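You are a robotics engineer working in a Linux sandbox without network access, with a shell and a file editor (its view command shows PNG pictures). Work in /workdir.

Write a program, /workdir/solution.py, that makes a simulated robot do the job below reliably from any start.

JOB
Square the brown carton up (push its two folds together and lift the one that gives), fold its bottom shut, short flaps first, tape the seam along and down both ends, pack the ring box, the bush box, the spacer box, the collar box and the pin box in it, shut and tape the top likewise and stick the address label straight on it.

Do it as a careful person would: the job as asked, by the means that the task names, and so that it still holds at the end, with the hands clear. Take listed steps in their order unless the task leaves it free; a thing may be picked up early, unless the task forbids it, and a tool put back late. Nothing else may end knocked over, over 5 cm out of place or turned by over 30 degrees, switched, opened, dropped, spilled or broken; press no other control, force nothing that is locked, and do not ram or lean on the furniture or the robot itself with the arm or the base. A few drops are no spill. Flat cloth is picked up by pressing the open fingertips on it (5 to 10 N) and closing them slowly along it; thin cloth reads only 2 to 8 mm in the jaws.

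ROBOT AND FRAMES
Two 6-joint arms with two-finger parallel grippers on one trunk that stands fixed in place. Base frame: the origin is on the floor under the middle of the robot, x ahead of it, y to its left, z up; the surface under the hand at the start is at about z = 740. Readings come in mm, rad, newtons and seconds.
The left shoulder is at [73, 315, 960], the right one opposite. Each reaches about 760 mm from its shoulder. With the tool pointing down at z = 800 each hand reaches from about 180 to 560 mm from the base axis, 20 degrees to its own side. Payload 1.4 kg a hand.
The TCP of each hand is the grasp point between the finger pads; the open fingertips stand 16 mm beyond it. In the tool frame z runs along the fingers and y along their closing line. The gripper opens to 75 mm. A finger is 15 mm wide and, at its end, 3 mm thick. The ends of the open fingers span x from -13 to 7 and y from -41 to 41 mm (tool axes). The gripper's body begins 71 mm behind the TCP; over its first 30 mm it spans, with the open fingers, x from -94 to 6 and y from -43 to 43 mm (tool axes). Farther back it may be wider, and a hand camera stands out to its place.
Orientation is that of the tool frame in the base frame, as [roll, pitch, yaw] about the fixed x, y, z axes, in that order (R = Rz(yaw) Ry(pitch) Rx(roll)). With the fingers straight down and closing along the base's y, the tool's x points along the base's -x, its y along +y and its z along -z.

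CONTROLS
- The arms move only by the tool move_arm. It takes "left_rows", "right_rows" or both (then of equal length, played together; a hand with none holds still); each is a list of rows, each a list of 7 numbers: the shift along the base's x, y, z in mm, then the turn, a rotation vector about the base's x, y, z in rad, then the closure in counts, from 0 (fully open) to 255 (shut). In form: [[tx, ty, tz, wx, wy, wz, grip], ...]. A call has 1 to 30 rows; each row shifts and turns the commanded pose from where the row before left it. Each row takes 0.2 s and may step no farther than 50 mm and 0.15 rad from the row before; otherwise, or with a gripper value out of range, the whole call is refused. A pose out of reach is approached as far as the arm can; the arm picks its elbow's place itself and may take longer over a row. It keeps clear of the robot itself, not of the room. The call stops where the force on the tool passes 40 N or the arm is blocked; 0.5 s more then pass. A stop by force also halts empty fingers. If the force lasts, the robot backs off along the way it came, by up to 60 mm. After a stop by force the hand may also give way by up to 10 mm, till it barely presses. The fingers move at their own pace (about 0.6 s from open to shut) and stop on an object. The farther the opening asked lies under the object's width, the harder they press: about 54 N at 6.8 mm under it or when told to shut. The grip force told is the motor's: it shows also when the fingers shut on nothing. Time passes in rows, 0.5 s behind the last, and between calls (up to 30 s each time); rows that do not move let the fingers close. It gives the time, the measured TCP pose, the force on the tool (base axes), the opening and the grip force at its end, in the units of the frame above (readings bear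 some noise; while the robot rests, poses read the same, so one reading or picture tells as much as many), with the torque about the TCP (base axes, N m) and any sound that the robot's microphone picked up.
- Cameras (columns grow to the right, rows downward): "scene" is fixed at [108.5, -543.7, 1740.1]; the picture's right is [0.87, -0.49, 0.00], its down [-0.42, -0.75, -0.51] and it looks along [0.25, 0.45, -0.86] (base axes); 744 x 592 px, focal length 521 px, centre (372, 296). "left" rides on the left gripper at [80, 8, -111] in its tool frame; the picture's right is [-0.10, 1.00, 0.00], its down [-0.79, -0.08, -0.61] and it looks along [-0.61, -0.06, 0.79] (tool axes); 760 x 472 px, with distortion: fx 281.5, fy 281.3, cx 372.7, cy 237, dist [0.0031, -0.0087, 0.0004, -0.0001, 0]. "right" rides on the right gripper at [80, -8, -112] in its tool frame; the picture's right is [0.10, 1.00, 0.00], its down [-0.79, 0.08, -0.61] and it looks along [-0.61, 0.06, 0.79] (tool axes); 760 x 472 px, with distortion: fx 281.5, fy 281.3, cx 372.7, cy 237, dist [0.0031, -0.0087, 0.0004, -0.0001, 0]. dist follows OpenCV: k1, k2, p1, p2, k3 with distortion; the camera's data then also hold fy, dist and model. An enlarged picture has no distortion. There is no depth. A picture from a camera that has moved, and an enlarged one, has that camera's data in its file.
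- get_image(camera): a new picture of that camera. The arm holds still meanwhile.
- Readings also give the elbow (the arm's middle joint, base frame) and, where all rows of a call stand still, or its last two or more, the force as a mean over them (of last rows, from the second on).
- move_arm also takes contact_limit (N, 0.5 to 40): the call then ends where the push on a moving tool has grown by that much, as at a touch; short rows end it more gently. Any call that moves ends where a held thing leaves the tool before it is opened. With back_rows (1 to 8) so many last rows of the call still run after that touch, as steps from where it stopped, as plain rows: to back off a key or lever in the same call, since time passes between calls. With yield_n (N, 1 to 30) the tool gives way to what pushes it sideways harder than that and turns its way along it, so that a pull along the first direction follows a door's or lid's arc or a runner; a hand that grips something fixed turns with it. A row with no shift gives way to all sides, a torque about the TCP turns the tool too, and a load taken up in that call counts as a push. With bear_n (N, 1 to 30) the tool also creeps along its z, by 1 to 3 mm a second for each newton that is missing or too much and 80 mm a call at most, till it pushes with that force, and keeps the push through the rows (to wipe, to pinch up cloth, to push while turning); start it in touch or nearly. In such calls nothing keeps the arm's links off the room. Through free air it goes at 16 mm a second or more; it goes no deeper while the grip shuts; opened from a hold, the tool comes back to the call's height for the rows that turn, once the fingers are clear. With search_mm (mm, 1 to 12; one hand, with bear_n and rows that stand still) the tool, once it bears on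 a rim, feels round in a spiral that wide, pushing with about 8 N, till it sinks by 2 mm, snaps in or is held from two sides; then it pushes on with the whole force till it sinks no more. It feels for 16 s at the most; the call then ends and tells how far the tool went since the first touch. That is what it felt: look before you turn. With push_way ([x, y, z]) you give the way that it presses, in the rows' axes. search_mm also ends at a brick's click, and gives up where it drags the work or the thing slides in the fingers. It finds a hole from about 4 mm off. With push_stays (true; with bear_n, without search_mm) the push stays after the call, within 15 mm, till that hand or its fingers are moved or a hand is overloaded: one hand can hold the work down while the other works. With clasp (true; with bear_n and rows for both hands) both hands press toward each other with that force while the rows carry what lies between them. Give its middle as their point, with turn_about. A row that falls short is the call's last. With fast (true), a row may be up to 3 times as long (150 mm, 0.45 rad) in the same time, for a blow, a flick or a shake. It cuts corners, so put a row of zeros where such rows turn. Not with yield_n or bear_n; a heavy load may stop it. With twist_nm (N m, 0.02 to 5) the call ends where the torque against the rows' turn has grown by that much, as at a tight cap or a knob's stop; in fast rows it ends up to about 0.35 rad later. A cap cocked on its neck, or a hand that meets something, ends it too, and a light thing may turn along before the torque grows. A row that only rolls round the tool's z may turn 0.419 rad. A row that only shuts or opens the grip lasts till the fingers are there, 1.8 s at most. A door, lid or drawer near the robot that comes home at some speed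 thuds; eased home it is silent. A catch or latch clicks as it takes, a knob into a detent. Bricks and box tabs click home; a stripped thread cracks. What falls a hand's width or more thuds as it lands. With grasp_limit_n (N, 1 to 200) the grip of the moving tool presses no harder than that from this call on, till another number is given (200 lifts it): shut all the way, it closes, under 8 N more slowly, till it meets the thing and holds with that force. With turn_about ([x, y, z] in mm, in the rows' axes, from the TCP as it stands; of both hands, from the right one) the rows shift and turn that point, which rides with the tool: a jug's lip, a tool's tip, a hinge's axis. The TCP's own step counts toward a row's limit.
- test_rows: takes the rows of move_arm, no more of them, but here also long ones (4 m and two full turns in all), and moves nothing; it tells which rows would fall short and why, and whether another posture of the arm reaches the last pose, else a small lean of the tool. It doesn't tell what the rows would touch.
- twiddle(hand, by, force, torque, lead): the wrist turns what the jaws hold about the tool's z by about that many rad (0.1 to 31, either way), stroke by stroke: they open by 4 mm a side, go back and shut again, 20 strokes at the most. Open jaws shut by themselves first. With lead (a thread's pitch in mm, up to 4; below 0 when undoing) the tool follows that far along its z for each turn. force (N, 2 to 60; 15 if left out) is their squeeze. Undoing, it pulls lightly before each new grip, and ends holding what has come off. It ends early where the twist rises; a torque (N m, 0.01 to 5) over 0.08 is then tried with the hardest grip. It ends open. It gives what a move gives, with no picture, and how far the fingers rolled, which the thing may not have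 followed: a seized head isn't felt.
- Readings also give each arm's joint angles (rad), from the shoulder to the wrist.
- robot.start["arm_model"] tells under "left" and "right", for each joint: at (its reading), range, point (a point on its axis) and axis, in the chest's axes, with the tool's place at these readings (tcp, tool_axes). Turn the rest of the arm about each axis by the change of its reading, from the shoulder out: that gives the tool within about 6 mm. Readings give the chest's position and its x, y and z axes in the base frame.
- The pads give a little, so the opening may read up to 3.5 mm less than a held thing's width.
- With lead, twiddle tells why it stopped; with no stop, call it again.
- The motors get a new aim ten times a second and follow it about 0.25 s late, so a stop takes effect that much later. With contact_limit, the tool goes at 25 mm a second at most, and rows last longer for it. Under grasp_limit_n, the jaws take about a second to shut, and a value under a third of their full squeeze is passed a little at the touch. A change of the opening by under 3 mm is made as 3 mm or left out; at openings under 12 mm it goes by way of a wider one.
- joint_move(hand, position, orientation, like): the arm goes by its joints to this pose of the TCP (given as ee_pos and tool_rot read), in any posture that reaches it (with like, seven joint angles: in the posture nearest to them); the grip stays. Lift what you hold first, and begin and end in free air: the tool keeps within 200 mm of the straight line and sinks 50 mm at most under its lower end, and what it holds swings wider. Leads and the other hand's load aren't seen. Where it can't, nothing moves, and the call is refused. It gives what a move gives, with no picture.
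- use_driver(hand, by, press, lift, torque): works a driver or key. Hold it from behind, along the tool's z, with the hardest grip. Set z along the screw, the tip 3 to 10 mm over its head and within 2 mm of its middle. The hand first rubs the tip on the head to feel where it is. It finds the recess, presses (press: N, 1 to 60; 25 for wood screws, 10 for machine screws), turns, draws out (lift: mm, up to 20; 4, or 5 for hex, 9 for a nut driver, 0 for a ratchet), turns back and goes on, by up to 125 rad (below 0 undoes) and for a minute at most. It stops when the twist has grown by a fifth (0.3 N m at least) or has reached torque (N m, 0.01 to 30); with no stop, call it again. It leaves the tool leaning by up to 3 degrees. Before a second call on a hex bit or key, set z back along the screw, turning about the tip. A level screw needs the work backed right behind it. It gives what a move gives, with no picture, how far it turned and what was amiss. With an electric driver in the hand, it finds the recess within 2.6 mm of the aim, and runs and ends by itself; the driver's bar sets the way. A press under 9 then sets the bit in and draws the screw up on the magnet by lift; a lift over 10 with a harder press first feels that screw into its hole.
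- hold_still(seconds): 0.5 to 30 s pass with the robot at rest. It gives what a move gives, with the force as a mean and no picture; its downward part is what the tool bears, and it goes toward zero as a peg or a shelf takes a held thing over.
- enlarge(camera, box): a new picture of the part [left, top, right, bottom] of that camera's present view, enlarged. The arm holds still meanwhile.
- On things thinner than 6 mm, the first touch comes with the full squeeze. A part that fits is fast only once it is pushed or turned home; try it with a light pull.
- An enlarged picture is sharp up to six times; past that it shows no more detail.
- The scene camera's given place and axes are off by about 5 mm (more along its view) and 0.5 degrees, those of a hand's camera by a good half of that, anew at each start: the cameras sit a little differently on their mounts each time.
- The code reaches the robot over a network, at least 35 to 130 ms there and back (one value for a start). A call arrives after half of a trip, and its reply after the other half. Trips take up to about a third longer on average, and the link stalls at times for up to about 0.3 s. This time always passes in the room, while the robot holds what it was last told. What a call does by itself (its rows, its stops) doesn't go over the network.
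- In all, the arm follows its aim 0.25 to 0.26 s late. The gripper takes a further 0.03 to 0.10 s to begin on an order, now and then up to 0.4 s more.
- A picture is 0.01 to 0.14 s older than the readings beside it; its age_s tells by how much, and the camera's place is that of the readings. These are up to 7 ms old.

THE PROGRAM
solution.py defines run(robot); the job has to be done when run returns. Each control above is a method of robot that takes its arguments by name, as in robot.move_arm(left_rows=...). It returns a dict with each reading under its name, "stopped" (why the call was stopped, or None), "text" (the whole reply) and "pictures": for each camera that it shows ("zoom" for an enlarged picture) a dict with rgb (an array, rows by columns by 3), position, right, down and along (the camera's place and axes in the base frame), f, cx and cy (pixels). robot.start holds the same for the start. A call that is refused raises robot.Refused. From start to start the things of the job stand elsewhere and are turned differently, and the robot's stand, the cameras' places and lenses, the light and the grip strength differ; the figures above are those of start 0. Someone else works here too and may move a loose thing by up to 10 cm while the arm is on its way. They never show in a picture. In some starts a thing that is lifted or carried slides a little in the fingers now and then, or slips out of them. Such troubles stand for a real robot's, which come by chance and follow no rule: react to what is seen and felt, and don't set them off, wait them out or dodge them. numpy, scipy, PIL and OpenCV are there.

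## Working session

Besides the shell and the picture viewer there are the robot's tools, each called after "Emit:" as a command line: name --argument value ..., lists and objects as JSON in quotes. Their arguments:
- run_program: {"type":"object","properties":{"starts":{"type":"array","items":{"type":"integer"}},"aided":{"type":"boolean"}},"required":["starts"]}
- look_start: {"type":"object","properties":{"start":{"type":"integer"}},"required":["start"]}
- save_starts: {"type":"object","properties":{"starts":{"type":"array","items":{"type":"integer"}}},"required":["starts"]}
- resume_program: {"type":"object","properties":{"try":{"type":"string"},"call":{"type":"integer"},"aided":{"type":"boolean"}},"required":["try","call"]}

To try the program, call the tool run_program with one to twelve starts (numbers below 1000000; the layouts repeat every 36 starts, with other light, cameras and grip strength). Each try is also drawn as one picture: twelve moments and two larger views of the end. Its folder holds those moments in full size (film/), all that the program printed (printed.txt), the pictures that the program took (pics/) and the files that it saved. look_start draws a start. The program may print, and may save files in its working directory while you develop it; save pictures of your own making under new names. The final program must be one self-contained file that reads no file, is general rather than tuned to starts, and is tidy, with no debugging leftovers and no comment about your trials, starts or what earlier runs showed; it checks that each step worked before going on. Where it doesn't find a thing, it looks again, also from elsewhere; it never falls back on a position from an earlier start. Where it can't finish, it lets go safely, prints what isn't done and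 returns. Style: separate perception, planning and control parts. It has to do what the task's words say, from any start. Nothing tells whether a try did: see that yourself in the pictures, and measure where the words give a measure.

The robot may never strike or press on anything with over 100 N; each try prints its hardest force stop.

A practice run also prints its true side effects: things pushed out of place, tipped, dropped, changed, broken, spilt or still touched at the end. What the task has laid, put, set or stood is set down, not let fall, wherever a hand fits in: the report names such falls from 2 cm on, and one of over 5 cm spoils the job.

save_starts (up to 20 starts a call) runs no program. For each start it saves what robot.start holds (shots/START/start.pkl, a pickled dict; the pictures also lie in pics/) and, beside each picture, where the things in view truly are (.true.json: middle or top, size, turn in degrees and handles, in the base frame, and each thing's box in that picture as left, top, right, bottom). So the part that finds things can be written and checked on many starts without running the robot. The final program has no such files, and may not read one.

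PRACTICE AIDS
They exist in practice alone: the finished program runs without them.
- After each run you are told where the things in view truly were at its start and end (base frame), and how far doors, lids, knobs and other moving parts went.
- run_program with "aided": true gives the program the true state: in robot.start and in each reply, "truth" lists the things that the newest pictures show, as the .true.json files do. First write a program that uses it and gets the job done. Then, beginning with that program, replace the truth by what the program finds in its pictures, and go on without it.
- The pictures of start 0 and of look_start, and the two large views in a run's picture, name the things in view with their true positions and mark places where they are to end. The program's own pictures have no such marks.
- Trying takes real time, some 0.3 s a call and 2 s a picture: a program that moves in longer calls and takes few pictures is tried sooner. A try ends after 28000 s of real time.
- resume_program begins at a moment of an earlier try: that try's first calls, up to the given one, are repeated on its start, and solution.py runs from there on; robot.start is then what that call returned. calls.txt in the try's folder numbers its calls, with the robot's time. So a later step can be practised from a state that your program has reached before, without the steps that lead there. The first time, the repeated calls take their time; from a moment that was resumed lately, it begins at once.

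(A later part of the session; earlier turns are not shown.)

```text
truly, at the start (base frame, mm): brown carton middle [502.0, 14.0, 742.0], turned -88.0 degrees; ring box middle [533.0, 234.0, 760.0], turned -174.0 degrees; brown carton inside top [457.0, 13.0, 828.0], turned -88.0 degrees; bush box middle [364.0, 417.0, 757.0], turned -82.0 degrees; spacer box middle [357.0, 302.0, 755.0], turned 174.0 degrees; collar box middle [513.0, 358.0, 756.0], turned 44.0 degrees; pin box middle [321.0, -524.0, 754.0], turned 103.0 degrees; address label middle [632.0, 310.0, 815.0], turned -103.0 degrees; red tape gun middle [484.0, -373.0, 769.0], turned -3.0 degrees; brown carton right bottom flap middle [417.0, -193.0, 745.0], turned to -0.0 degrees (shut 90.0, open 0.0); brown carton back bottom flap middle [412.0, -158.0, 752.0], turned to 0.0 degrees (shut 90.0, open 0.0); delivery note pad middle [530.0, 470.0, 746.0], turned -93.0 degrees; twine spool middle [610.0, -570.0, 785.0], turned -90.0 degrees; brown carton back wall middle [506.0, -156.0, 752.0], turned to 178.0 degrees (shut 90.0, open 0.0); brown carton right top flap middle [597.0, -188.0, 745.0], turned to -0.0 degrees (shut 90.0, open 0.0)
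truly, at the end (base frame, mm): brown carton middle [502.0, 14.0, 742.0], turned -88.0 degrees; ring box middle [533.0, 234.0, 760.0], turned -174.0 degrees; brown carton inside top [457.0, 13.0, 828.0], turned -88.0 degrees; bush box middle [364.0, 417.0, 757.0], turned -82.0 degrees; spacer box middle [357.0, 302.0, 755.0], turned 174.0 degrees; collar box middle [513.0, 358.0, 756.0], turned 44.0 degrees; pin box middle [321.0, -524.0, 754.0], turned 103.0 degrees; address label middle [632.0, 310.0, 815.0], turned -103.0 degrees; brown carton back bottom flap middle [412.0, -158.0, 752.0], turned to 0.0 degrees (shut 90.0, open 0.0); delivery note pad middle [530.0, 470.0, 746.0], turned -93.0 degrees; brown carton front bottom flap middle [408.0, 12.0, 742.0], turned to 0.0 degrees (shut 90.0, open 0.0); brown carton back wall middle [506.0, -156.0, 752.0], turned to 178.0 degrees (shut 90.0, open 0.0); brown carton left bottom flap middle [411.0, 47.0, 749.0], turned to 0.0 degrees (shut 90.0, open 0.0); brown carton left wall middle [501.0, 49.0, 749.0], turned to 2.0 degrees (shut 90.0, open 0.0); brown carton back top flap middle [600.0, -153.0, 752.0], turned to 0.0 degrees (shut 90.0, open 0.0); red tape gun middle [484.0, -373.0, 769.0], turned -3.0 degrees
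truly, parts that move: brown carton right bottom flap turns from 90 (shut) to 0 (open) degrees: -0 at the start, -0 to -0 on the way, -0 at the end; brown carton back bottom flap turns from 90 (shut) to 0 (open) degrees: 0 at the start, 0 to 0 on the way, 0 at the end; brown carton back wall turns from 90 (shut) to 0 (open) degrees: 178 at the start, 178 to 178 on the way, 178 at the end; brown carton right top flap turns from 90 (shut) to 0 (open) degrees: -0 at the start, -0 to -0 on the way, -0 at the end; brown carton left bottom flap turns from 90 (shut) to 0 (open) degrees: 0 at the start, 0 to 0 on the way, 0 at the end; brown carton front bottom flap turns from 90 (shut) to 0 (open) degrees: 0 at the start, 0 to 0 on the way, 0 at the end; brown carton left wall turns from 90 (shut) to 0 (open) degrees: 2 at the start, 2 to 2 on the way, 2 at the end; brown carton left top flap turns from 90 (shut) to 0 (open) degrees: 0 at the start, 0 to 0 on the way, 0 at the end

start 7: the program ran to its end; ended at 71 s after 46 calls; force stops 0; side effects: none; picture: runs/060_start7/film.png
truly, at the start (base frame, mm): brown carton middle [386.0, 57.0, 742.0], turned -79.0 degrees; ring box middle [406.0, 257.0, 760.0], turned 74.0 degrees; brown carton inside top [342.0, 48.0, 828.0], turned -79.0 degrees; bush box middle [515.0, 296.0, 757.0], turned -12.0 degrees; spacer box middle [355.0, 410.0, 755.0], turned -31.0 degrees; collar box middle [671.0, 191.0, 756.0], turned -45.0 degrees; pin box middle [460.0, -492.0, 754.0], turned -83.0 degrees; address label middle [624.0, 366.0, 815.0], turned -84.0 degrees; red tape gun middle [503.0, -326.0, 769.0], turned 15.0 degrees; brown carton left wall middle [379.0, 91.0, 749.0], turned to 2.0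 degrees (shut 90.0, open 0.0); brown carton left bottom flap middle [291.0, 74.0, 749.0], turned to 0.0 degrees (shut 90.0, open 0.0); brown carton right bottom flap middle [337.0, -162.0, 745.0], turned to -0.0 degrees (shut 90.0, open 0.0); brown carton left top flap middle [468.0, 109.0, 749.0], turned to 0.0 degrees (shut 90.0, open 0.0); brown carton front bottom flap middle [294.0, 39.0, 742.0], turned to 0.0 degrees (shut 90.0, open 0.0); brown carton back bottom flap middle [327.0, -128.0, 752.0], turned to 0.0 degrees (shut 90.0, open 0.0); brown carton right wall middle [425.0, -145.0, 745.0], turned to 2.0 degrees (shut 90.0, open 0.0)
truly, at the end (base frame, mm): brown carton middle [386.0, 57.0, 742.0], turned -79.0 degrees; ring box middle [406.0, 257.0, 760.0], turned 74.0 degrees; brown carton inside top [342.0, 48.0, 828.0], turned -79.0 degrees; bush box middle [515.0, 296.0, 757.0], turned -12.0 degrees; spacer box middle [355.0, 410.0, 755.0], turned -31.0 degrees; collar box middle [671.0, 191.0, 756.0], turned -45.0 degrees; pin box middle [460.0, -492.0, 754.0], turned -83.0 degrees; address label middle [624.0, 366.0, 815.0], turned -84.0 degrees; brown carton back bottom flap middle [327.0, -128.0, 752.0], turned to 0.0 degrees (shut 90.0, open 0.0); brown carton back wall middle [419.0, -110.0, 752.0], turned to 178.0 degrees (shut 90.0, open 0.0); delivery note pad middle [530.0, 520.0, 746.0], turned -93.0 degrees; brown carton front bottom flap middle [294.0, 39.0, 742.0], turned to 0.0 degrees (shut 90.0, open 0.0); brown carton back top flap middle [511.0, -92.0, 752.0], turned to 0.0 degrees (shut 90.0, open 0.0); brown carton left bottom flap middle [291.0, 74.0, 749.0], turned to 0.0 degrees (shut 90.0, open 0.0); brown carton left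 wall middle [379.0, 91.0, 749.0], turned to 2.0 degrees (shut 90.0, open 0.0); brown carton front top flap middle [478.0, 75.0, 742.0], turned to 0.0 degrees (shut 90.0, open 0.0)
truly, parts that move: brown carton left wall turns from 90 (shut) to 0 (open) degrees: 2 at the start, 2 to 2 on the way, 2 at the end; brown carton left bottom flap turns from 90 (shut) to 0 (open) degrees: 0 at the start, 0 to 0 on the way, 0 at the end; brown carton right bottom flap turns from 90 (shut) to 0 (open) degrees: -0 at the start, -0 to -0 on the way, -0 at the end; brown carton left top flap turns from 90 (shut) to 0 (open) degrees: 0 at the start, 0 to 0 on the way, 0 at the end; brown carton front bottom flap turns from 90 (shut) to 0 (open) degrees: 0 at the start, 0 to 0 on the way, 0 at the end; brown carton back bottom flap turns from 90 (shut) to 0 (open) degrees: 0 at the start, 0 to 0 on the way, 0 at the end; brown carton right wall turns from 90 (shut) to 0 (open) degrees: 2 at the start, 2 to 2 on the way, 2 at the end; brown carton front top flap turns from 90 (shut) to 0 (open) degrees: 0 at the start, 0 to 0 on the way, 0 at the end

start 8: the program ran to its end; ended at 71 s after 46 calls; force stops 0; side effects: none; picture: runs/060_start8/film.png
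truly, at the start (base frame, mm): brown carton middle [466.0, 133.0, 742.0], turned -111.0 degrees; ring box middle [255.0, 135.0, 760.0], turned 33.0 degrees; brown carton inside top [425.0, 150.0, 828.0], turned -111.0 degrees; bush box middle [316.0, 396.0, 757.0], turned -111.0 degrees; spacer box middle [221.0, 374.0, 755.0], turned -151.0 degrees; collar box middle [249.0, 534.0, 756.0], turned 107.0 degrees; pin box middle [304.0, -455.0, 754.0], turned 131.0 degrees; address label middle [459.0, 372.0, 815.0], turned -98.0 degrees; red tape gun middle [375.0, -278.0, 769.0], turned 1.0 degrees; label feeder middle [485.0, 369.0, 777.0], turned -98.0 degrees; twine spool middle [510.0, -470.0, 785.0], turned -90.0 degrees; brown carton left bottom flap middle [395.0, 199.0, 749.0], turned to 0.0 degrees (shut 90.0, open 0.0); brown carton front bottom flap middle [379.0, 167.0, 742.0], turned to 0.0 degrees (shut 90.0, open 0.0); delivery note pad middle [430.0, 570.0, 746.0], turned -93.0 degrees; brown carton left wall middle [479.0, 166.0, 749.0], turned to 2.0 degrees (shut 90.0, open 0.0); brown carton right wall middle [392.0, -58.0, 745.0], turned to 2.0 degrees (shut 90.0, open 0.0)
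truly, at the end (base frame, mm): brown carton middle [466.0, 133.0, 742.0], turned -111.0 degrees; ring box middle [255.0, 135.0, 760.0], turned 33.0 degrees; brown carton inside top [425.0, 150.0, 828.0], turned -111.0 degrees; bush box middle [316.0, 396.0, 757.0], turned -111.0 degrees; spacer box middle [221.0, 374.0, 755.0], turned -151.0 degrees; collar box middle [249.0, 534.0, 756.0], turned 107.0 degrees; pin box middle [304.0, -455.0, 754.0], turned 131.0 degrees; address label middle [459.0, 372.0, 815.0], turned -98.0 degrees; label feeder middle [485.0, 369.0, 777.0], turned -98.0 degrees; delivery note pad middle [430.0, 570.0, 746.0], turned -93.0 degrees; brown carton right bottom flap middle [308.0, -25.0, 745.0], turned to -0.0 degrees (shut 90.0, open 0.0); brown carton right wall middle [392.0, -58.0, 745.0], turned to 2.0 degrees (shut 90.0, open 0.0); brown carton back bottom flap middle [317.0, 9.0, 752.0], turned to 0.0 degrees (shut 90.0, open 0.0); brown carton back wall middle [404.0, -25.0, 752.0], turned to 178.0 degrees (shut 90.0, open 0.0); red tape gun middle [375.0, -278.0, 769.0], turned 1.0 degrees; brown carton right top flap middle [475.0, -90.0, 745.0], turned to -0.0 degrees (shut 90.0, open 0.0)
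truly, parts that move: brown carton left bottom flap turns from 90 (shut) to 0 (open) degrees: 0 at the start, 0 to 0 on the way, 0 at the end; brown carton front bottom flap turns from 90 (shut) to 0 (open) degrees: 0 at the start, 0 to 0 on the way, 0 at the end; brown carton left wall turns from 90 (shut) to 0 (open) degrees: 2 at the start, 2 to 2 on the way, 2 at the end; brown carton right wall turns from 90 (shut) to 0 (open) degrees: 2 at the start, 2 to 2 on the way, 2 at the end; brown carton back bottom flap turns from 90 (shut) to 0 (open) degrees: 0 at the start, 0 to 0 on the way, 0 at the end; brown carton right bottom flap turns from 90 (shut) to 0 (open) degrees: -0 at the start, -0 to -0 on the way, -0 at the end; brown carton back wall turns from 90 (shut) to 0 (open) degrees: 178 at the start, 178 to 178 on the way, 178 at the end; brown carton left top flap turns from 90 (shut) to 0 (open) degrees: 0 at the start, 0 to 0 on the way, 0 at the end

start 9: the program ran to its end; ended at 73 s after 46 calls; force stops 0; side effects: none; picture: runs/060_start9/film.png
truly, at the start (base frame, mm): brown carton middle [343.0, 55.0, 742.0], turned -89.0 degrees; ring box middle [276.0, 280.0, 760.0], turned -7.0 degrees; brown carton inside top [298.0, 54.0, 828.0], turned -89.0 degrees; bush box middle [257.0, 414.0, 757.0], turned 160.0 degrees; spacer box middle [367.0, 281.0, 755.0], turned 151.0 degrees; collar box middle [361.0, 401.0, 756.0], turned 41.0 degrees; pin box middle [408.0, -464.0, 754.0], turned 99.0 degrees; address label middle [527.0, 333.0, 815.0], turned -100.0 degrees; brown carton front bottom flap middle [249.0, 53.0, 742.0], turned to 0.0 degrees (shut 90.0, open 0.0); brown carton left bottom flap middle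 [252.0, 88.0, 749.0], turned to 0.0 degrees (shut 90.0, open 0.0); brown carton left wall middle [342.0, 90.0, 749.0], turned to 2.0 degrees (shut 90.0, open 0.0); brown carton back bottom flap middle [253.0, -117.0, 752.0], turned to 0.0 degrees (shut 90.0, open 0.0); brown carton back wall middle [347.0, -115.0, 752.0], turned to 178.0 degrees (shut 90.0, open 0.0); brown carton left top flap middle [432.0, 92.0, 749.0], turned to 0.0 degrees (shut 90.0, open 0.0); label feeder middle [552.0, 328.0, 777.0], turned -100.0 degrees; brown carton front top flap middle [437.0, 57.0, 742.0], turned to 0.0 degrees (shut 90.0, open 0.0)
truly, at the end (base frame, mm): brown carton middle [343.0, 55.0, 742.0], turned -89.0 degrees; ring box middle [276.0, 280.0, 760.0], turned -7.0 degrees; brown carton inside top [298.0, 54.0, 828.0], turned -89.0 degrees; bush box middle [257.0, 414.0, 757.0], turned 160.0 degrees; spacer box middle [367.0, 281.0, 755.0], turned 151.0 degrees; collar box middle [361.0, 401.0, 756.0], turned 41.0 degrees; pin box middle [408.0, -464.0, 754.0], turned 99.0 degrees; address label middle [527.0, 333.0, 815.0], turned -100.0 degrees; delivery note pad middle [430.0, 520.0, 746.0], turned -93.0 degrees; brown carton back wall middle [347.0, -115.0, 752.0], turned to 178.0 degrees (shut 90.0, open 0.0); brown carton back bottom flap middle [253.0, -117.0, 752.0], turned to 0.0 degrees (shut 90.0, open 0.0); brown carton back top flap middle [441.0, -112.0, 752.0], turned to 0.0 degrees (shut 90.0, open 0.0); label feeder middle [552.0, 328.0, 777.0], turned -100.0 degrees; brown carton front bottom flap middle [249.0, 53.0, 742.0], turned to 0.0 degrees (shut 90.0, open 0.0); brown carton left wall middle [342.0, 90.0, 749.0], turned to 2.0 degrees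 (shut 90.0, open 0.0); brown carton left bottom flap middle [252.0, 88.0, 749.0], turned to 0.0 degrees (shut 90.0, open 0.0)
truly, parts that move: brown carton front bottom flap turns from 90 (shut) to 0 (open) degrees: 0 at the start, 0 to 0 on the way, 0 at the end; brown carton left bottom flap turns from 90 (shut) to 0 (open) degrees: 0 at the start, 0 to 0 on the way, 0 at the end; brown carton left wall turns from 90 (shut) to 0 (open) degrees: 2 at the start, 2 to 2 on the way, 2 at the end; brown carton back bottom flap turns from 90 (shut) to 0 (open) degrees: 0 at the start, 0 to 0 on the way, 0 at the end; brown carton back wall turns from 90 (shut) to 0 (open) degrees: 178 at the start, 178 to 178 on the way, 178 at the end; brown carton left top flap turns from 90 (shut) to 0 (open) degrees: 0 at the start, 0 to 0 on the way, 0 at the end; brown carton front top flap turns from 90 (shut) to 0 (open) degrees: 0 at the start, 0 to 0 on the way, 0 at the end; brown carton back top flap turns from 90 (shut) to 0 (open) degrees: 0 at the start, 0 to 0 on the way, 0 at the end

start 10: the program ran to its end; ended at 70 s after 46 calls; force stops 0; side effects: none; picture: runs/060_start10/film.png
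truly, at the start (base frame, mm): brown carton middle [317.0, -10.0, 742.0], turned -81.0 degrees; ring box middle [314.0, 216.0, 760.0], turned -165.0 degrees; brown carton inside top [273.0, -17.0, 828.0], turned -81.0 degrees; bush box middle [429.0, 294.0, 757.0], turned -132.0 degrees; spacer box middle [449.0, 175.0, 755.0], turned -39.0 degrees; collar box middle [293.0, 349.0, 756.0], turned -96.0 degrees; pin box middle [439.0, -548.0, 754.0], turned -61.0 degrees; address label middle [581.0, 253.0, 815.0], turned -101.0 degrees; brown carton front bottom flap middle [225.0, -26.0, 742.0], turned to 0.0 degrees (shut 90.0, open 0.0); brown carton left bottom flap middle [223.0, 10.0, 749.0], turned to 0.0 degrees (shut 90.0, open 0.0); brown carton left wall middle [312.0, 25.0, 749.0], turned to 2.0 degrees (shut 90.0, open 0.0); brown carton back bottom flap middle [253.0, -193.0, 752.0], turned to 0.0 degrees (shut 90.0, open 0.0); brown carton back wall middle [345.0, -178.0, 752.0], turned to 178.0 degrees (shut 90.0, open 0.0); brown carton right bottom flap middle [262.0, -227.0, 745.0], turned to -0.0 degrees (shut 90.0, open 0.0); brown carton left top flap middle [400.0, 39.0, 749.0], turned to 0.0 degrees (shut 90.0, open 0.0); brown carton right wall middle [351.0, -213.0, 745.0], turned to 2.0 degrees (shut 90.0, open 0.0)
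truly, at the end (base frame, mm): brown carton middle [317.0, -10.0, 742.0], turned -81.0 degrees; ring box middle [314.0, 216.0, 760.0], turned -165.0 degrees; brown carton inside top [273.0, -17.0, 828.0], turned -81.0 degrees; bush box middle [429.0, 294.0, 757.0], turned -132.0 degrees; spacer box middle [449.0, 175.0, 755.0], turned -39.0 degrees; collar box middle [293.0, 349.0, 756.0], turned -96.0 degrees; pin box middle [439.0, -548.0, 754.0], turned -61.0 degrees; address label middle [581.0, 253.0, 815.0], turned -101.0 degrees; brown carton back wall middle [345.0, -178.0, 752.0], turned to 178.0 degrees (shut 90.0, open 0.0); delivery note pad middle [480.0, 420.0, 746.0], turned -93.0 degrees; brown carton back bottom flap middle [253.0, -193.0, 752.0], turned to 0.0 degrees (shut 90.0, open 0.0); brown carton right wall middle [351.0, -213.0, 745.0], turned to 2.0 degrees (shut 90.0, open 0.0); brown carton back top flap middle [438.0, -162.0, 752.0], turned to 0.0 degrees (shut 90.0, open 0.0); brown carton right bottom flap middle [262.0, -227.0, 745.0], turned to -0.0 degrees (shut 90.0, open 0.0); brown carton right top flap middle [440.0, -198.0, 745.0], turned to -0.0 degrees (shut 90.0, open 0.0); brown carton front bottom flap middle [225.0, -26.0, 742.0], turned to 0.0 degrees (shut 90.0, open 0.0)
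truly, parts that move: brown carton front bottom flap turns from 90 (shut) to 0 (open) degrees: 0 at the start, 0 to 0 on the way, 0 at the end; brown carton left bottom flap turns from 90 (shut) to 0 (open) degrees: 0 at the start, 0 to 0 on the way, 0 at the end; brown carton left wall turns from 90 (shut) to 0 (open) degrees: 2 at the start, 2 to 2 on the way, 2 at the end; brown carton back bottom flap turns from 90 (shut) to 0 (open) degrees: 0 at the start, 0 to 0 on the way, 0 at the end; brown carton back wall turns from 90 (shut) to 0 (open) degrees: 178 at the start, 178 to 178 on the way, 178 at the end; brown carton right bottom flap turns from 90 (shut) to 0 (open) degrees: -0 at the start, -0 to -0 on the way, -0 at the end; brown carton left top flap turns from 90 (shut) to 0 (open) degrees: 0 at the start, 0 to 0 on the way, 0 at the end; brown carton right wall turns from 90 (shut) to 0 (open) degrees: 2 at the start, 2 to 2 on the way, 2 at the end

start 11: the program ran to its end; ended at 70 s after 46 calls; force stops 0; side effects: none; picture: runs/060_start11/film.png
truly, at the start (base frame, mm): brown carton middle [485.0, 87.0, 742.0], turned -95.0 degrees; ring box middle [343.0, 272.0, 760.0], turned -170.0 degrees; brown carton inside top [441.0, 91.0, 828.0], turned -95.0 degrees; bush box middle [356.0, 483.0, 757.0], turned -47.0 degrees; spacer box middle [665.0, 151.0, 755.0], turned -99.0 degrees; collar box middle [472.0, 352.0, 756.0], turned 52.0 degrees; pin box middle [437.0, -425.0, 754.0], turned -70.0 degrees; address label middle [628.0, 357.0, 815.0], turned -101.0 degrees; brown carton left bottom flap middle [399.0, 130.0, 749.0], turned to 0.0 degrees (shut 90.0, open 0.0); brown carton back bottom flap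 middle [376.0, -74.0, 752.0], turned to 0.0 degrees (shut 90.0, open 0.0); brown carton front bottom flap middle [392.0, 95.0, 742.0], turned to 0.0 degrees (shut 90.0, open 0.0); brown carton right bottom flap middle [377.0, -109.0, 745.0], turned to -0.0 degrees (shut 90.0, open 0.0); brown carton left wall middle [488.0, 122.0, 749.0], turned to 2.0 degrees (shut 90.0, open 0.0); brown carton back wall middle [470.0, -82.0, 752.0], turned to 178.0 degrees (shut 90.0, open 0.0); brown carton right wall middle [467.0, -117.0, 745.0], turned to 2.0 degrees (shut 90.0, open 0.0); brown carton left top flap middle [578.0, 114.0, 749.0], turned to 0.0 degrees (shut 90.0, open 0.0)
truly, at the end (base frame, mm): brown carton middle [485.0, 87.0, 742.0], turned -95.0 degrees; ring box middle [343.0, 272.0, 760.0], turned -170.0 degrees; brown carton inside top [441.0, 91.0, 828.0], turned -95.0 degrees; bush box middle [356.0, 483.0, 757.0], turned -47.0 degrees; spacer box middle [665.0, 151.0, 755.0], turned -99.0 degrees; collar box middle [472.0, 352.0, 756.0], turned 52.0 degrees; pin box middle [437.0, -425.0, 754.0], turned -70.0 degrees; address label middle [628.0, 357.0, 815.0], turned -101.0 degrees; brown carton back bottom flap middle [376.0, -74.0, 752.0], turned to 0.0 degrees (shut 90.0, open 0.0); brown carton right bottom flap middle [377.0, -109.0, 745.0], turned to -0.0 degrees (shut 90.0, open 0.0); delivery note pad middle [530.0, 520.0, 746.0], turned -93.0 degrees; brown carton back wall middle [470.0, -82.0, 752.0], turned to 178.0 degrees (shut 90.0, open 0.0); brown carton right wall middle [467.0, -117.0, 745.0], turned to 2.0 degrees (shut 90.0, open 0.0); brown carton front bottom flap middle [392.0, 95.0, 742.0], turned to 0.0 degrees (shut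 90.0, open 0.0); brown carton right top flap middle [556.0, -125.0, 745.0], turned to -0.0 degrees (shut 90.0, open 0.0); brown carton back top flap middle [563.0, -91.0, 752.0], turned to 0.0 degrees (shut 90.0, open 0.0)
truly, parts that move: brown carton left bottom flap turns from 90 (shut) to 0 (open) degrees: 0 at the start, 0 to 0 on the way, 0 at the end; brown carton back bottom flap turns from 90 (shut) to 0 (open) degrees: 0 at the start, 0 to 0 on the way, 0 at the end; brown carton front bottom flap turns from 90 (shut) to 0 (open) degrees: 0 at the start, 0 to 0 on the way, 0 at the end; brown carton right bottom flap turns from 90 (shut) to 0 (open) degrees: -0 at the start, -0 to -0 on the way, -0 at the end; brown carton left wall turns from 90 (shut) to 0 (open) degrees: 2 at the start, 2 to 2 on the way, 2 at the end; brown carton back wall turns from 90 (shut) to 0 (open) degrees: 178 at the start, 178 to 178 on the way, 178 at the end; brown carton right wall turns from 90 (shut) to 0 (open) degrees: 2 at the start, 2 to 2 on the way, 2 at the end; brown carton left top flap turns from 90 (shut) to 0 (open) degrees: 0 at the start, 0 to 0 on the way, 0 at the end
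```

```bash
cd /workdir; ls; ls runs | tail -20; wc -l src/* dev/*.py dev/old/*.py | tail -100
```

```text
dev
pics
runs
shots
solution.py
src
start0
view
052_start6
053_start6
054_start6
055_start6
056_start6
057_start6
058_start6
059_start6
060_start0
060_start1
060_start10
060_start11
060_start2
060_start3
060_start4
060_start5
060_start6
060_start7
060_start8
060_start9
   183 src/10_geom.py
   173 src/15_shapes.py
    82 src/30_plan.py
    83 src/32_carton_plan.py
   229 src/40_ctrl.py
    81 src/50_moves.py
    39 src/60_job.py
    50 dev/ba.py
    44 dev/ba2.py
   111 dev/base.py
    10 dev/build.py
   102 dev/dev.py
    24 dev/e1.py
    42 dev/e10.py
    13 dev/e11.py
    23 dev/e2.py
    12 dev/e3.py
    16 dev/e4.py
    16 dev/e5.py
    13 dev/e6.py
    33 dev/e7.py
    39 dev/e8.py
    42 dev/e9.py
    18 dev/kin0.py
     5 dev/last.py
    31 dev/lay.py
     4 dev/lib.py
    24 dev/mont.py
    20 dev/rect.py
    14 dev/summ.py
    13 dev/t1.py
    17 dev/t2.py
     4 dev/t3.py
     9 dev/t_kin.py
    34 dev/old/e1.py
    24 dev/old/e10.py
    24 dev/old/e11.py
    24 dev/old/e12.py
     9 dev/old/e13.py
    21 dev/old/e14.py
    22 dev/old/e15.py
    14 dev/old/e16.py
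    14 dev/old/e17.py
     9 dev/old/e18.py
    17 dev/old/e19.py
    18 dev/old/e2.py
    16 dev/old/e20.py
    21 dev/old/e21.py
    16 dev/old/e22.py
    11 dev/old/e23.py
    28 dev/old/e24.py
     9 dev/old/e25.py
     8 dev/old/e26.py
     5 dev/old/e27.py
    16 dev/old/e28.py
    10 dev/old/e29.py
    17 dev/old/e3.py
    13 dev/old/e30.py
     6 dev/old/e31.py
    16 dev/old/e32.py
    18 dev/old/e33.py
    16 dev/old/e34.py
     9 dev/old/e35.py
    18 dev/old/e36.py
     4 dev/old/e37.py
    15 dev/old/e38.py
    10 dev/old/e39.py
     7 dev/old/e4.py
    13 dev/old/e40.py
     8 dev/old/e41.py
    22 dev/old/e42.py
    21 dev/old/e43.py
    23 dev/old/e44.py
    25 dev/old/e5.py
    15 dev/old/e6.py
   112 dev/old/p1.py
    67 dev/old/p2.py
    23 dev/old/t10.py
    18 dev/old/t11.py
    12 dev/old/t12.py
    10 dev/old/t13.py
    23 dev/old/t14.py
     9 dev/old/t15.py
    16 dev/old/t16.py
    18 dev/old/t17.py
    13 dev/old/t18.py
    22 dev/old/t19.py
    10 dev/old/t2.py
    20 dev/old/t20.py
     6 dev/old/t3.py
     9 dev/old/t4.py
    11 dev/old/t6.py
    13 dev/old/t7.py
    15 dev/old/t8.py
    15 dev/old/t9.py
  2707 total
```

```bash
cd /workdir; cat src/10_geom.py src/15_shapes.py
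```

```text
import math
from collections import namedtuple
from itertools import product

import cv2
import numpy as np
from scipy import ndimage
from scipy.optimize import least_squares
from scipy.spatial.transform import Rotation

# =============================================================================
# Geometry and arm kinematics (mm, base frame)
# =============================================================================

TABLE = 740.0
SIDE = {'left': 1.0, 'right': -1.0}
OTHER = {'left': 'right', 'right': 'left'}
rad, deg = math.radians, math.degrees


class Trouble(Exception):
    """A step could not be done or did not check out."""


class Stopped(Trouble):
    """The robot ended a move early."""


def vec(*values):
    return np.array(values, float)


def norm(v):
    return float(np.linalg.norm(v))


def unit(v):
    return np.asarray(v, float) / norm(v)


def sin(degrees):
    return math.sin(rad(degrees))


def cos(degrees):
    return math.cos(rad(degrees))


def wrap(angle, period=360.0):
    return (angle + period / 2) % period - period / 2


def rot_x(degrees):
    c, s = cos(degrees), sin(degrees)
    return np.array([[1, 0, 0], [0, c, -s], [0, s, c]])


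def rot_y(degrees):
    c, s = cos(degrees), sin(degrees)
    return np.array([[c, 0, s], [0, 1, 0], [-s, 0, c]])


def rot_z(degrees):
    c, s = cos(degrees), sin(degrees)
    return np.array([[c, -s, 0], [s, c, 0], [0, 0, 1]])


def to_rotvec(R):
    return Rotation.from_matrix(R).as_rotvec()


def from_rotvec(w):
    return Rotation.from_rotvec(w).as_matrix()


def axes(z, x):
    """The rotation whose z is the given way and whose x is nearest to the other."""
    z = unit(z)
    x = unit(np.asarray(x, float) - z * (np.asarray(x, float) @ z))
    return np.column_stack([x, np.cross(z, x), z])


DOWN = np.diag([-1.0, 1.0, -1.0])
UP = vec(0, 0, 1)


class Pose(namedtuple('Pose', 'p R')):
    """A rigid frame: origin p and axes R."""

    def __matmul__(self, other):
        return Pose(self.p + self.R @ other.p, self.R @ other.R)

    def at(self, *point):
        """Local point(s) in the outer frame."""
        local = np.asarray(point if len(point) == 3 else point[0], float)
        return self.p + local @ self.R.T

    def local(self, point):
        return (np.asarray(point, float) - self.p) @ self.R

    def inverse(self):
        return Pose(-self.R.T @ self.p, self.R.T)

    def shifted(self, *shift):
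        return Pose(self.p + np.asarray(shift if len(shift) == 3 else shift[0], float), self.R)

    def backed(self, distance):
        return Pose(self.p - distance * self.R[:, 2], self.R)

    def toward(self, other, share):
        turn = to_rotvec(other.R @ self.R.T)
        return Pose(self.p + share * (other.p - self.p), from_rotvec(share * turn) @ self.R)

    def gap(self, other):
        """Distance (mm) and angle (degrees) to another frame."""
        return norm(other.p - self.p), deg(norm(to_rotvec(other.R @ self.R.T)))

    @property
    def yaw(self):
        return deg(math.atan2(self.R[1, 0], self.R[0, 0]))


def flat_pose(x, y, yaw, z=TABLE):
    return Pose(vec(x, y, z), rot_z(yaw))


def placed(point, R, tool_point):
    """The tool pose with axes R that has its own tool_point at point."""
    return Pose(np.asarray(point, float) - R @ np.asarray(tool_point, float), R)


LIMITS = np.degrees([[-2.58, 3.02], [-1.536, 2.059], [0.035, 3.054],
                     [-1.536, 1.536], [0.035, 3.107], [-2.059, 2.059]])
UPPER_ARM, FOREARM, WRIST = 264.0, vec(245, 0, 60), 74.0
WRIST_TO_TCP = vec(44, 0, 166.3)
TOOL_AT_ZERO = np.array([[0, 0, 1.0], [0, 1, 0], [-1, 0, 0]])


def arm_links(hand, q):
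    """Frames of the upper arm, forearm, wrist link, wrist and tool for joint angles in degrees."""
    s = SIDE[hand]
    R = rot_z(-s * q[0])
    upper = Pose(vec(60, 300 * s, 960) + 20 * R[:, 0], R @ rot_y(q[1]))
    fore = Pose(upper.at(0, 0, UPPER_ARM), upper.R @ rot_y(q[2] - 90))
    link = Pose(fore.at(FOREARM), fore.R @ rot_y(q[3]))
    wrist = Pose(link.at(WRIST, 0, 0), link.R @ rot_z(s * (q[4] - 90)))
    R = wrist.R @ rot_x(-s * q[5]) @ TOOL_AT_ZERO
    return upper, fore, link, wrist, Pose(wrist.p + R @ WRIST_TO_TCP, R)


def tool_pose(hand, q):
    return arm_links(hand, q)[-1]


def solve_arm(hand, pose):
    """Joint angles for a tool pose and the margin to the nearest limit, below 0 if out of reach."""
    s = SIDE[hand]
    wrist = pose.p - pose.R @ WRIST_TO_TCP - vec(60, 300 * s, 960)
    swing = deg(math.atan2(wrist[1], wrist[0]))
    wrist = rot_z(-swing) @ wrist - vec(20, 0, 0)
    R = rot_z(-swing) @ pose.R
    sideways = deg(math.asin(min(1.0, max(-1.0, R[1, 2]))))
    pitch = deg(math.atan2(-R[2, 2], R[0, 2]))
    pitch += 360 if pitch < -115 else 0
    rest = (rot_y(pitch) @ rot_z(sideways)).T @ R @ TOOL_AT_ZERO.T
    roll = deg(math.atan2(rest[2, 1], rest[1, 1]))
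    joint = wrist - WRIST * vec(cos(pitch), 0, -sin(pitch))
    span, fore = math.hypot(joint[0], joint[2]), norm(FOREARM)
    bend = deg(math.acos(min(1.0, max(-1.0, (span ** 2 - UPPER_ARM ** 2 - fore ** 2) / (2 * UPPER_ARM * fore)))))
    lift = deg(math.atan2(joint[0], joint[2]) - math.atan2(fore * sin(bend), UPPER_ARM + fore * cos(bend)))
    elbow = bend + deg(math.atan2(FOREARM[2], FOREARM[0]))
    q = vec(-s * swing, lift, elbow, pitch + 90 - lift - elbow, s * sideways + 90, -s * roll)
    return q, min((q - LIMITS[:, 0]).min(), (LIMITS[:, 1] - q).min(), (UPPER_ARM + fore - span) / 1.5)


def jacobian(hand, q):
    """Tool motion (m, rad) for each radian of each joint."""
    s = SIDE[hand]
    upper, fore, link, wrist, tool = arm_links(hand, q)
    ways = [-s * UP, upper.R[:, 1], fore.R[:, 1], link.R[:, 1], s * link.R[:, 2], -s * wrist.R[:, 0]]
    points = [vec(60, 300 * s, 0), upper.p, fore.p, link.p, wrist.p, wrist.p]
    return np.array([np.r_[np.cross(w, tool.p - p) / 1000, w] for w, p in zip(ways, points)]).T



# =============================================================================
# Shapes: the arms as points, things as blocks and drums
# =============================================================================

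class Block(namedtuple('Block', 'pose half')):
    def distance(self, points):
        d = np.abs(self.pose.local(points)) - self.half
        return np.linalg.norm(np.maximum(d, 0), axis=-1) + np.minimum(d.max(axis=-1), 0)

    @property
    def reach(self):
        return norm(self.half)

    def points(self, step=16.0):
        return self.pose.at(shell(-self.half, self.half, step))


class Drum(namedtuple('Drum', 'pose radius half')):
    def distance(self, points):
        p = self.pose.local(points)
        d = np.stack([np.hypot(p[..., 0], p[..., 1]) - self.radius, np.abs(p[..., 2]) - self.half], axis=-1)
        return np.linalg.norm(np.maximum(d, 0), axis=-1) + np.minimum(d.max(axis=-1), 0)

    @property
    def reach(self):
        return math.hypot(self.radius, self.half)

    def points(self, step=16.0):
        count = max(6, int(2 * math.pi * self.radius / step))
        return self.pose.at(np.vstack([ring((0, 0, z), self.radius, count)
                                       for z in np.linspace(-self.half, self.half, int(2 * self.half / step) + 2)]))


def block(pose, low, high):
    low, high = vec(*low), vec(*high)
    return Block(Pose(pose.at((low + high) / 2), pose.R), np.abs(high - low) / 2)


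def drum(pose, centre, radius, half):
    return Drum(Pose(pose.at(centre), pose.R), radius, half)


def shell(low, high, step=16.0):
    """Points on the faces of a box."""
    ticks = [np.linspace(a, b, int(math.ceil(abs(b - a) / step)) + 1) for a, b in zip(low, high)]
    grid = np.stack(np.meshgrid(*ticks, indexing='ij'), axis=-1).reshape(-1, 3)
    return grid[(np.isclose(grid, low) | np.isclose(grid, high)).any(axis=1)]


def ring(centre, radius, count=12):
    a = np.linspace(0, 2 * math.pi, count, endpoint=False)
    return np.asarray(centre, float) + radius * np.column_stack([np.cos(a), np.sin(a), 0 * a])


def points_of(solids, step=16.0):
    return np.vstack([solid.points(step) for solid in solids])


def clearance(points, solids, far=80.0):
    """Least distance of the points from the solids; no more than far."""
    low, high = points.min(axis=0), points.max(axis=0)
    for solid in solids:
        if norm(solid.pose.p - np.clip(solid.pose.p, low, high)) - solid.reach < far:
            far = min(far, float(solid.distance(points).min()))
    return far


ORIGIN = Pose(np.zeros(3), np.eye(3))
STAND = [block(ORIGIN, (-70, -430, 792), (170, 430, 852)), drum(ORIGIN, (-20, 0, 1200), 45, 400)]
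TIP = vec(0, 0, 16)
FINGER_SECTIONS = ((16, -9, 3), (8, -17, 5.5), (0, -25, 8), (-10, -35, 11), (-20, -45, 15),
                   (-30, -57, 19), (-40, -75, 23), (-52, -97, 23))        # z, least x, thickness
FINGER = np.vstack([shell((x, 0, z), (6, t, z), 14.0) for z, x, t in FINGER_SECTIONS])


def palm_solids(tool):
    return [block(tool, (-97, -43, -82), (5, 43, -55)), block(tool, (0, -8, -126), (66, 8, -112)),
            block(tool, (66, -20, -132), (98, 20, -102)), drum(tool, (-44, 0, -140), 32, 58)]


def link_solids(links):
    upper, fore, link = links[:3]
    return [block(link, (WRIST - 36, -30, 25), (WRIST + 36, 30, 95)), block(fore, (0, -32, 25), (275, 32, 95)),
            block(upper, (-32, -36, -30), (32, 36, 295))]


PALM = points_of(palm_solids(ORIGIN), 20.0)
LINK_POINTS = [solid.points(34.0) for solid in link_solids([ORIGIN] * 3)]


def hand_points(gap):
    """The gripper and its camera in the tool frame."""
    finger = FINGER + (0, gap / 2, 0)
    return np.vstack([finger, finger * (1, -1, 1), PALM])


def arm_points(hand, q, on_tool):
    """The whole arm in the base frame, with on_tool as the points that ride on the tool."""
    upper, fore, link, _, tool = arm_links(hand, q)
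    return np.vstack([tool.at(on_tool)] + [frame.at(points) for frame, points in zip((link, fore, upper), LINK_POINTS)])


def arm_solids(hand, q, gap):
    links = arm_links(hand, q)
    fingers = [block(links[-1], (x, side * gap / 2, top), (6, side * (gap / 2 + thick), end))
               for top, end, x, thick in ((-5, 16, -24, 8), (-30, -5, -52, 17), (-55, -30, -92, 23))
               for side in (1, -1)]
    return link_solids(links) + palm_solids(links[-1]) + fingers


# ----------------------------------------------------------------------------- the things of the job

LENGTH, WIDTH, DEPTH, FLAP, CARD = 240.0, 170.0, 101.0, 86.0, 3.7
ENDS, SIDES = ('left', 'right'), ('near', 'far')
FLAP_TURN = {'far': 0, 'left': 90, 'near': 180, 'right': 270}
SHUT_FLAPS = dict.fromkeys(FLAP_TURN, 90.0)
STRAIGHT_FLAPS = dict.fromkeys(FLAP_TURN, 0.0)


class Carton(namedtuple('Carton', 'pose upper lower')):
    """The squared carton. Its frame lies amid the walls: x across, y along, z toward the upper flaps.

    A flap's angle is 0 in line with its wall and 90 when shut."""

    def panels(self):
        """Walls and flaps by name."""
        out = {}
        for name, turn in FLAP_TURN.items():
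            away, half = (LENGTH / 2, WIDTH / 2) if name in ENDS else (WIDTH / 2, LENGTH / 2)
            wall = self.pose @ Pose(rot_z(turn) @ vec(away + 0.8, 0, 0), rot_z(turn))
            out[name] = block(wall, (-CARD / 2, -half - 1, -DEPTH / 2), (CARD / 2, half + 1, DEPTH / 2))
            hinge = DEPTH / 2 - (CARD if name in ENDS else 0)
            for end, way, angles in (('upper', 1, self.upper), ('lower', -1, self.lower)):
                flap = wall @ Pose(vec(0, 0, way * hinge), rot_y(-way * angles[name]))
                out[end + ' ' + name] = block(flap, (-CARD / 2, 2 - half, 0), (CARD / 2, half - 2, way * FLAP))
        return out

    def solids(self):
        return list(self.panels().values())

    def at(self, pose):
        return self._replace(pose=pose)

    def bent(self, **angles):
        return self._replace(upper={**self.upper, **angles})

    def rested(self):
        """The same carton with its lowest point on the table."""
        low = min(panel.points(1e3)[:, 2].min() for panel in self.solids())
        return self.at(self.pose.shifted(0, 0, TABLE - low))

    @property
    def rim(self):
        """The frame at the hinges of the upper short flaps."""
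        return Pose(self.pose.at(0, 0, DEPTH / 2 - CARD), self.pose.R)

    @property
    def seam(self):
        """The frame on the shut upper flaps, x along the seam toward the left."""
        return Pose(self.pose.at(0, 0, DEPTH / 2 + CARD / 2), self.pose.R @ rot_z(90))


ROLLER, ROLLER_RADIUS = vec(235, -33, 0), 12.0
GUN_HEIGHT, GUN_WEIGHT, GUN_MIDDLE = 29.0, 4.0, vec(100, 15, 0)


def gun_solids(gun):
    """The tape gun; its frame lies amid the handle, x toward the head, y toward the roll."""
    return [block(gun, (-60, -10, -18), (65, 10, 18)), drum(gun, (131, 26, 0), 54, 27),
            drum(gun, ROLLER, ROLLER_RADIUS, 28), block(gun, (65, -32, -29), (230, 0, -25)),
            block(gun, (180, -30, -25), (226, -5, 25))]
```

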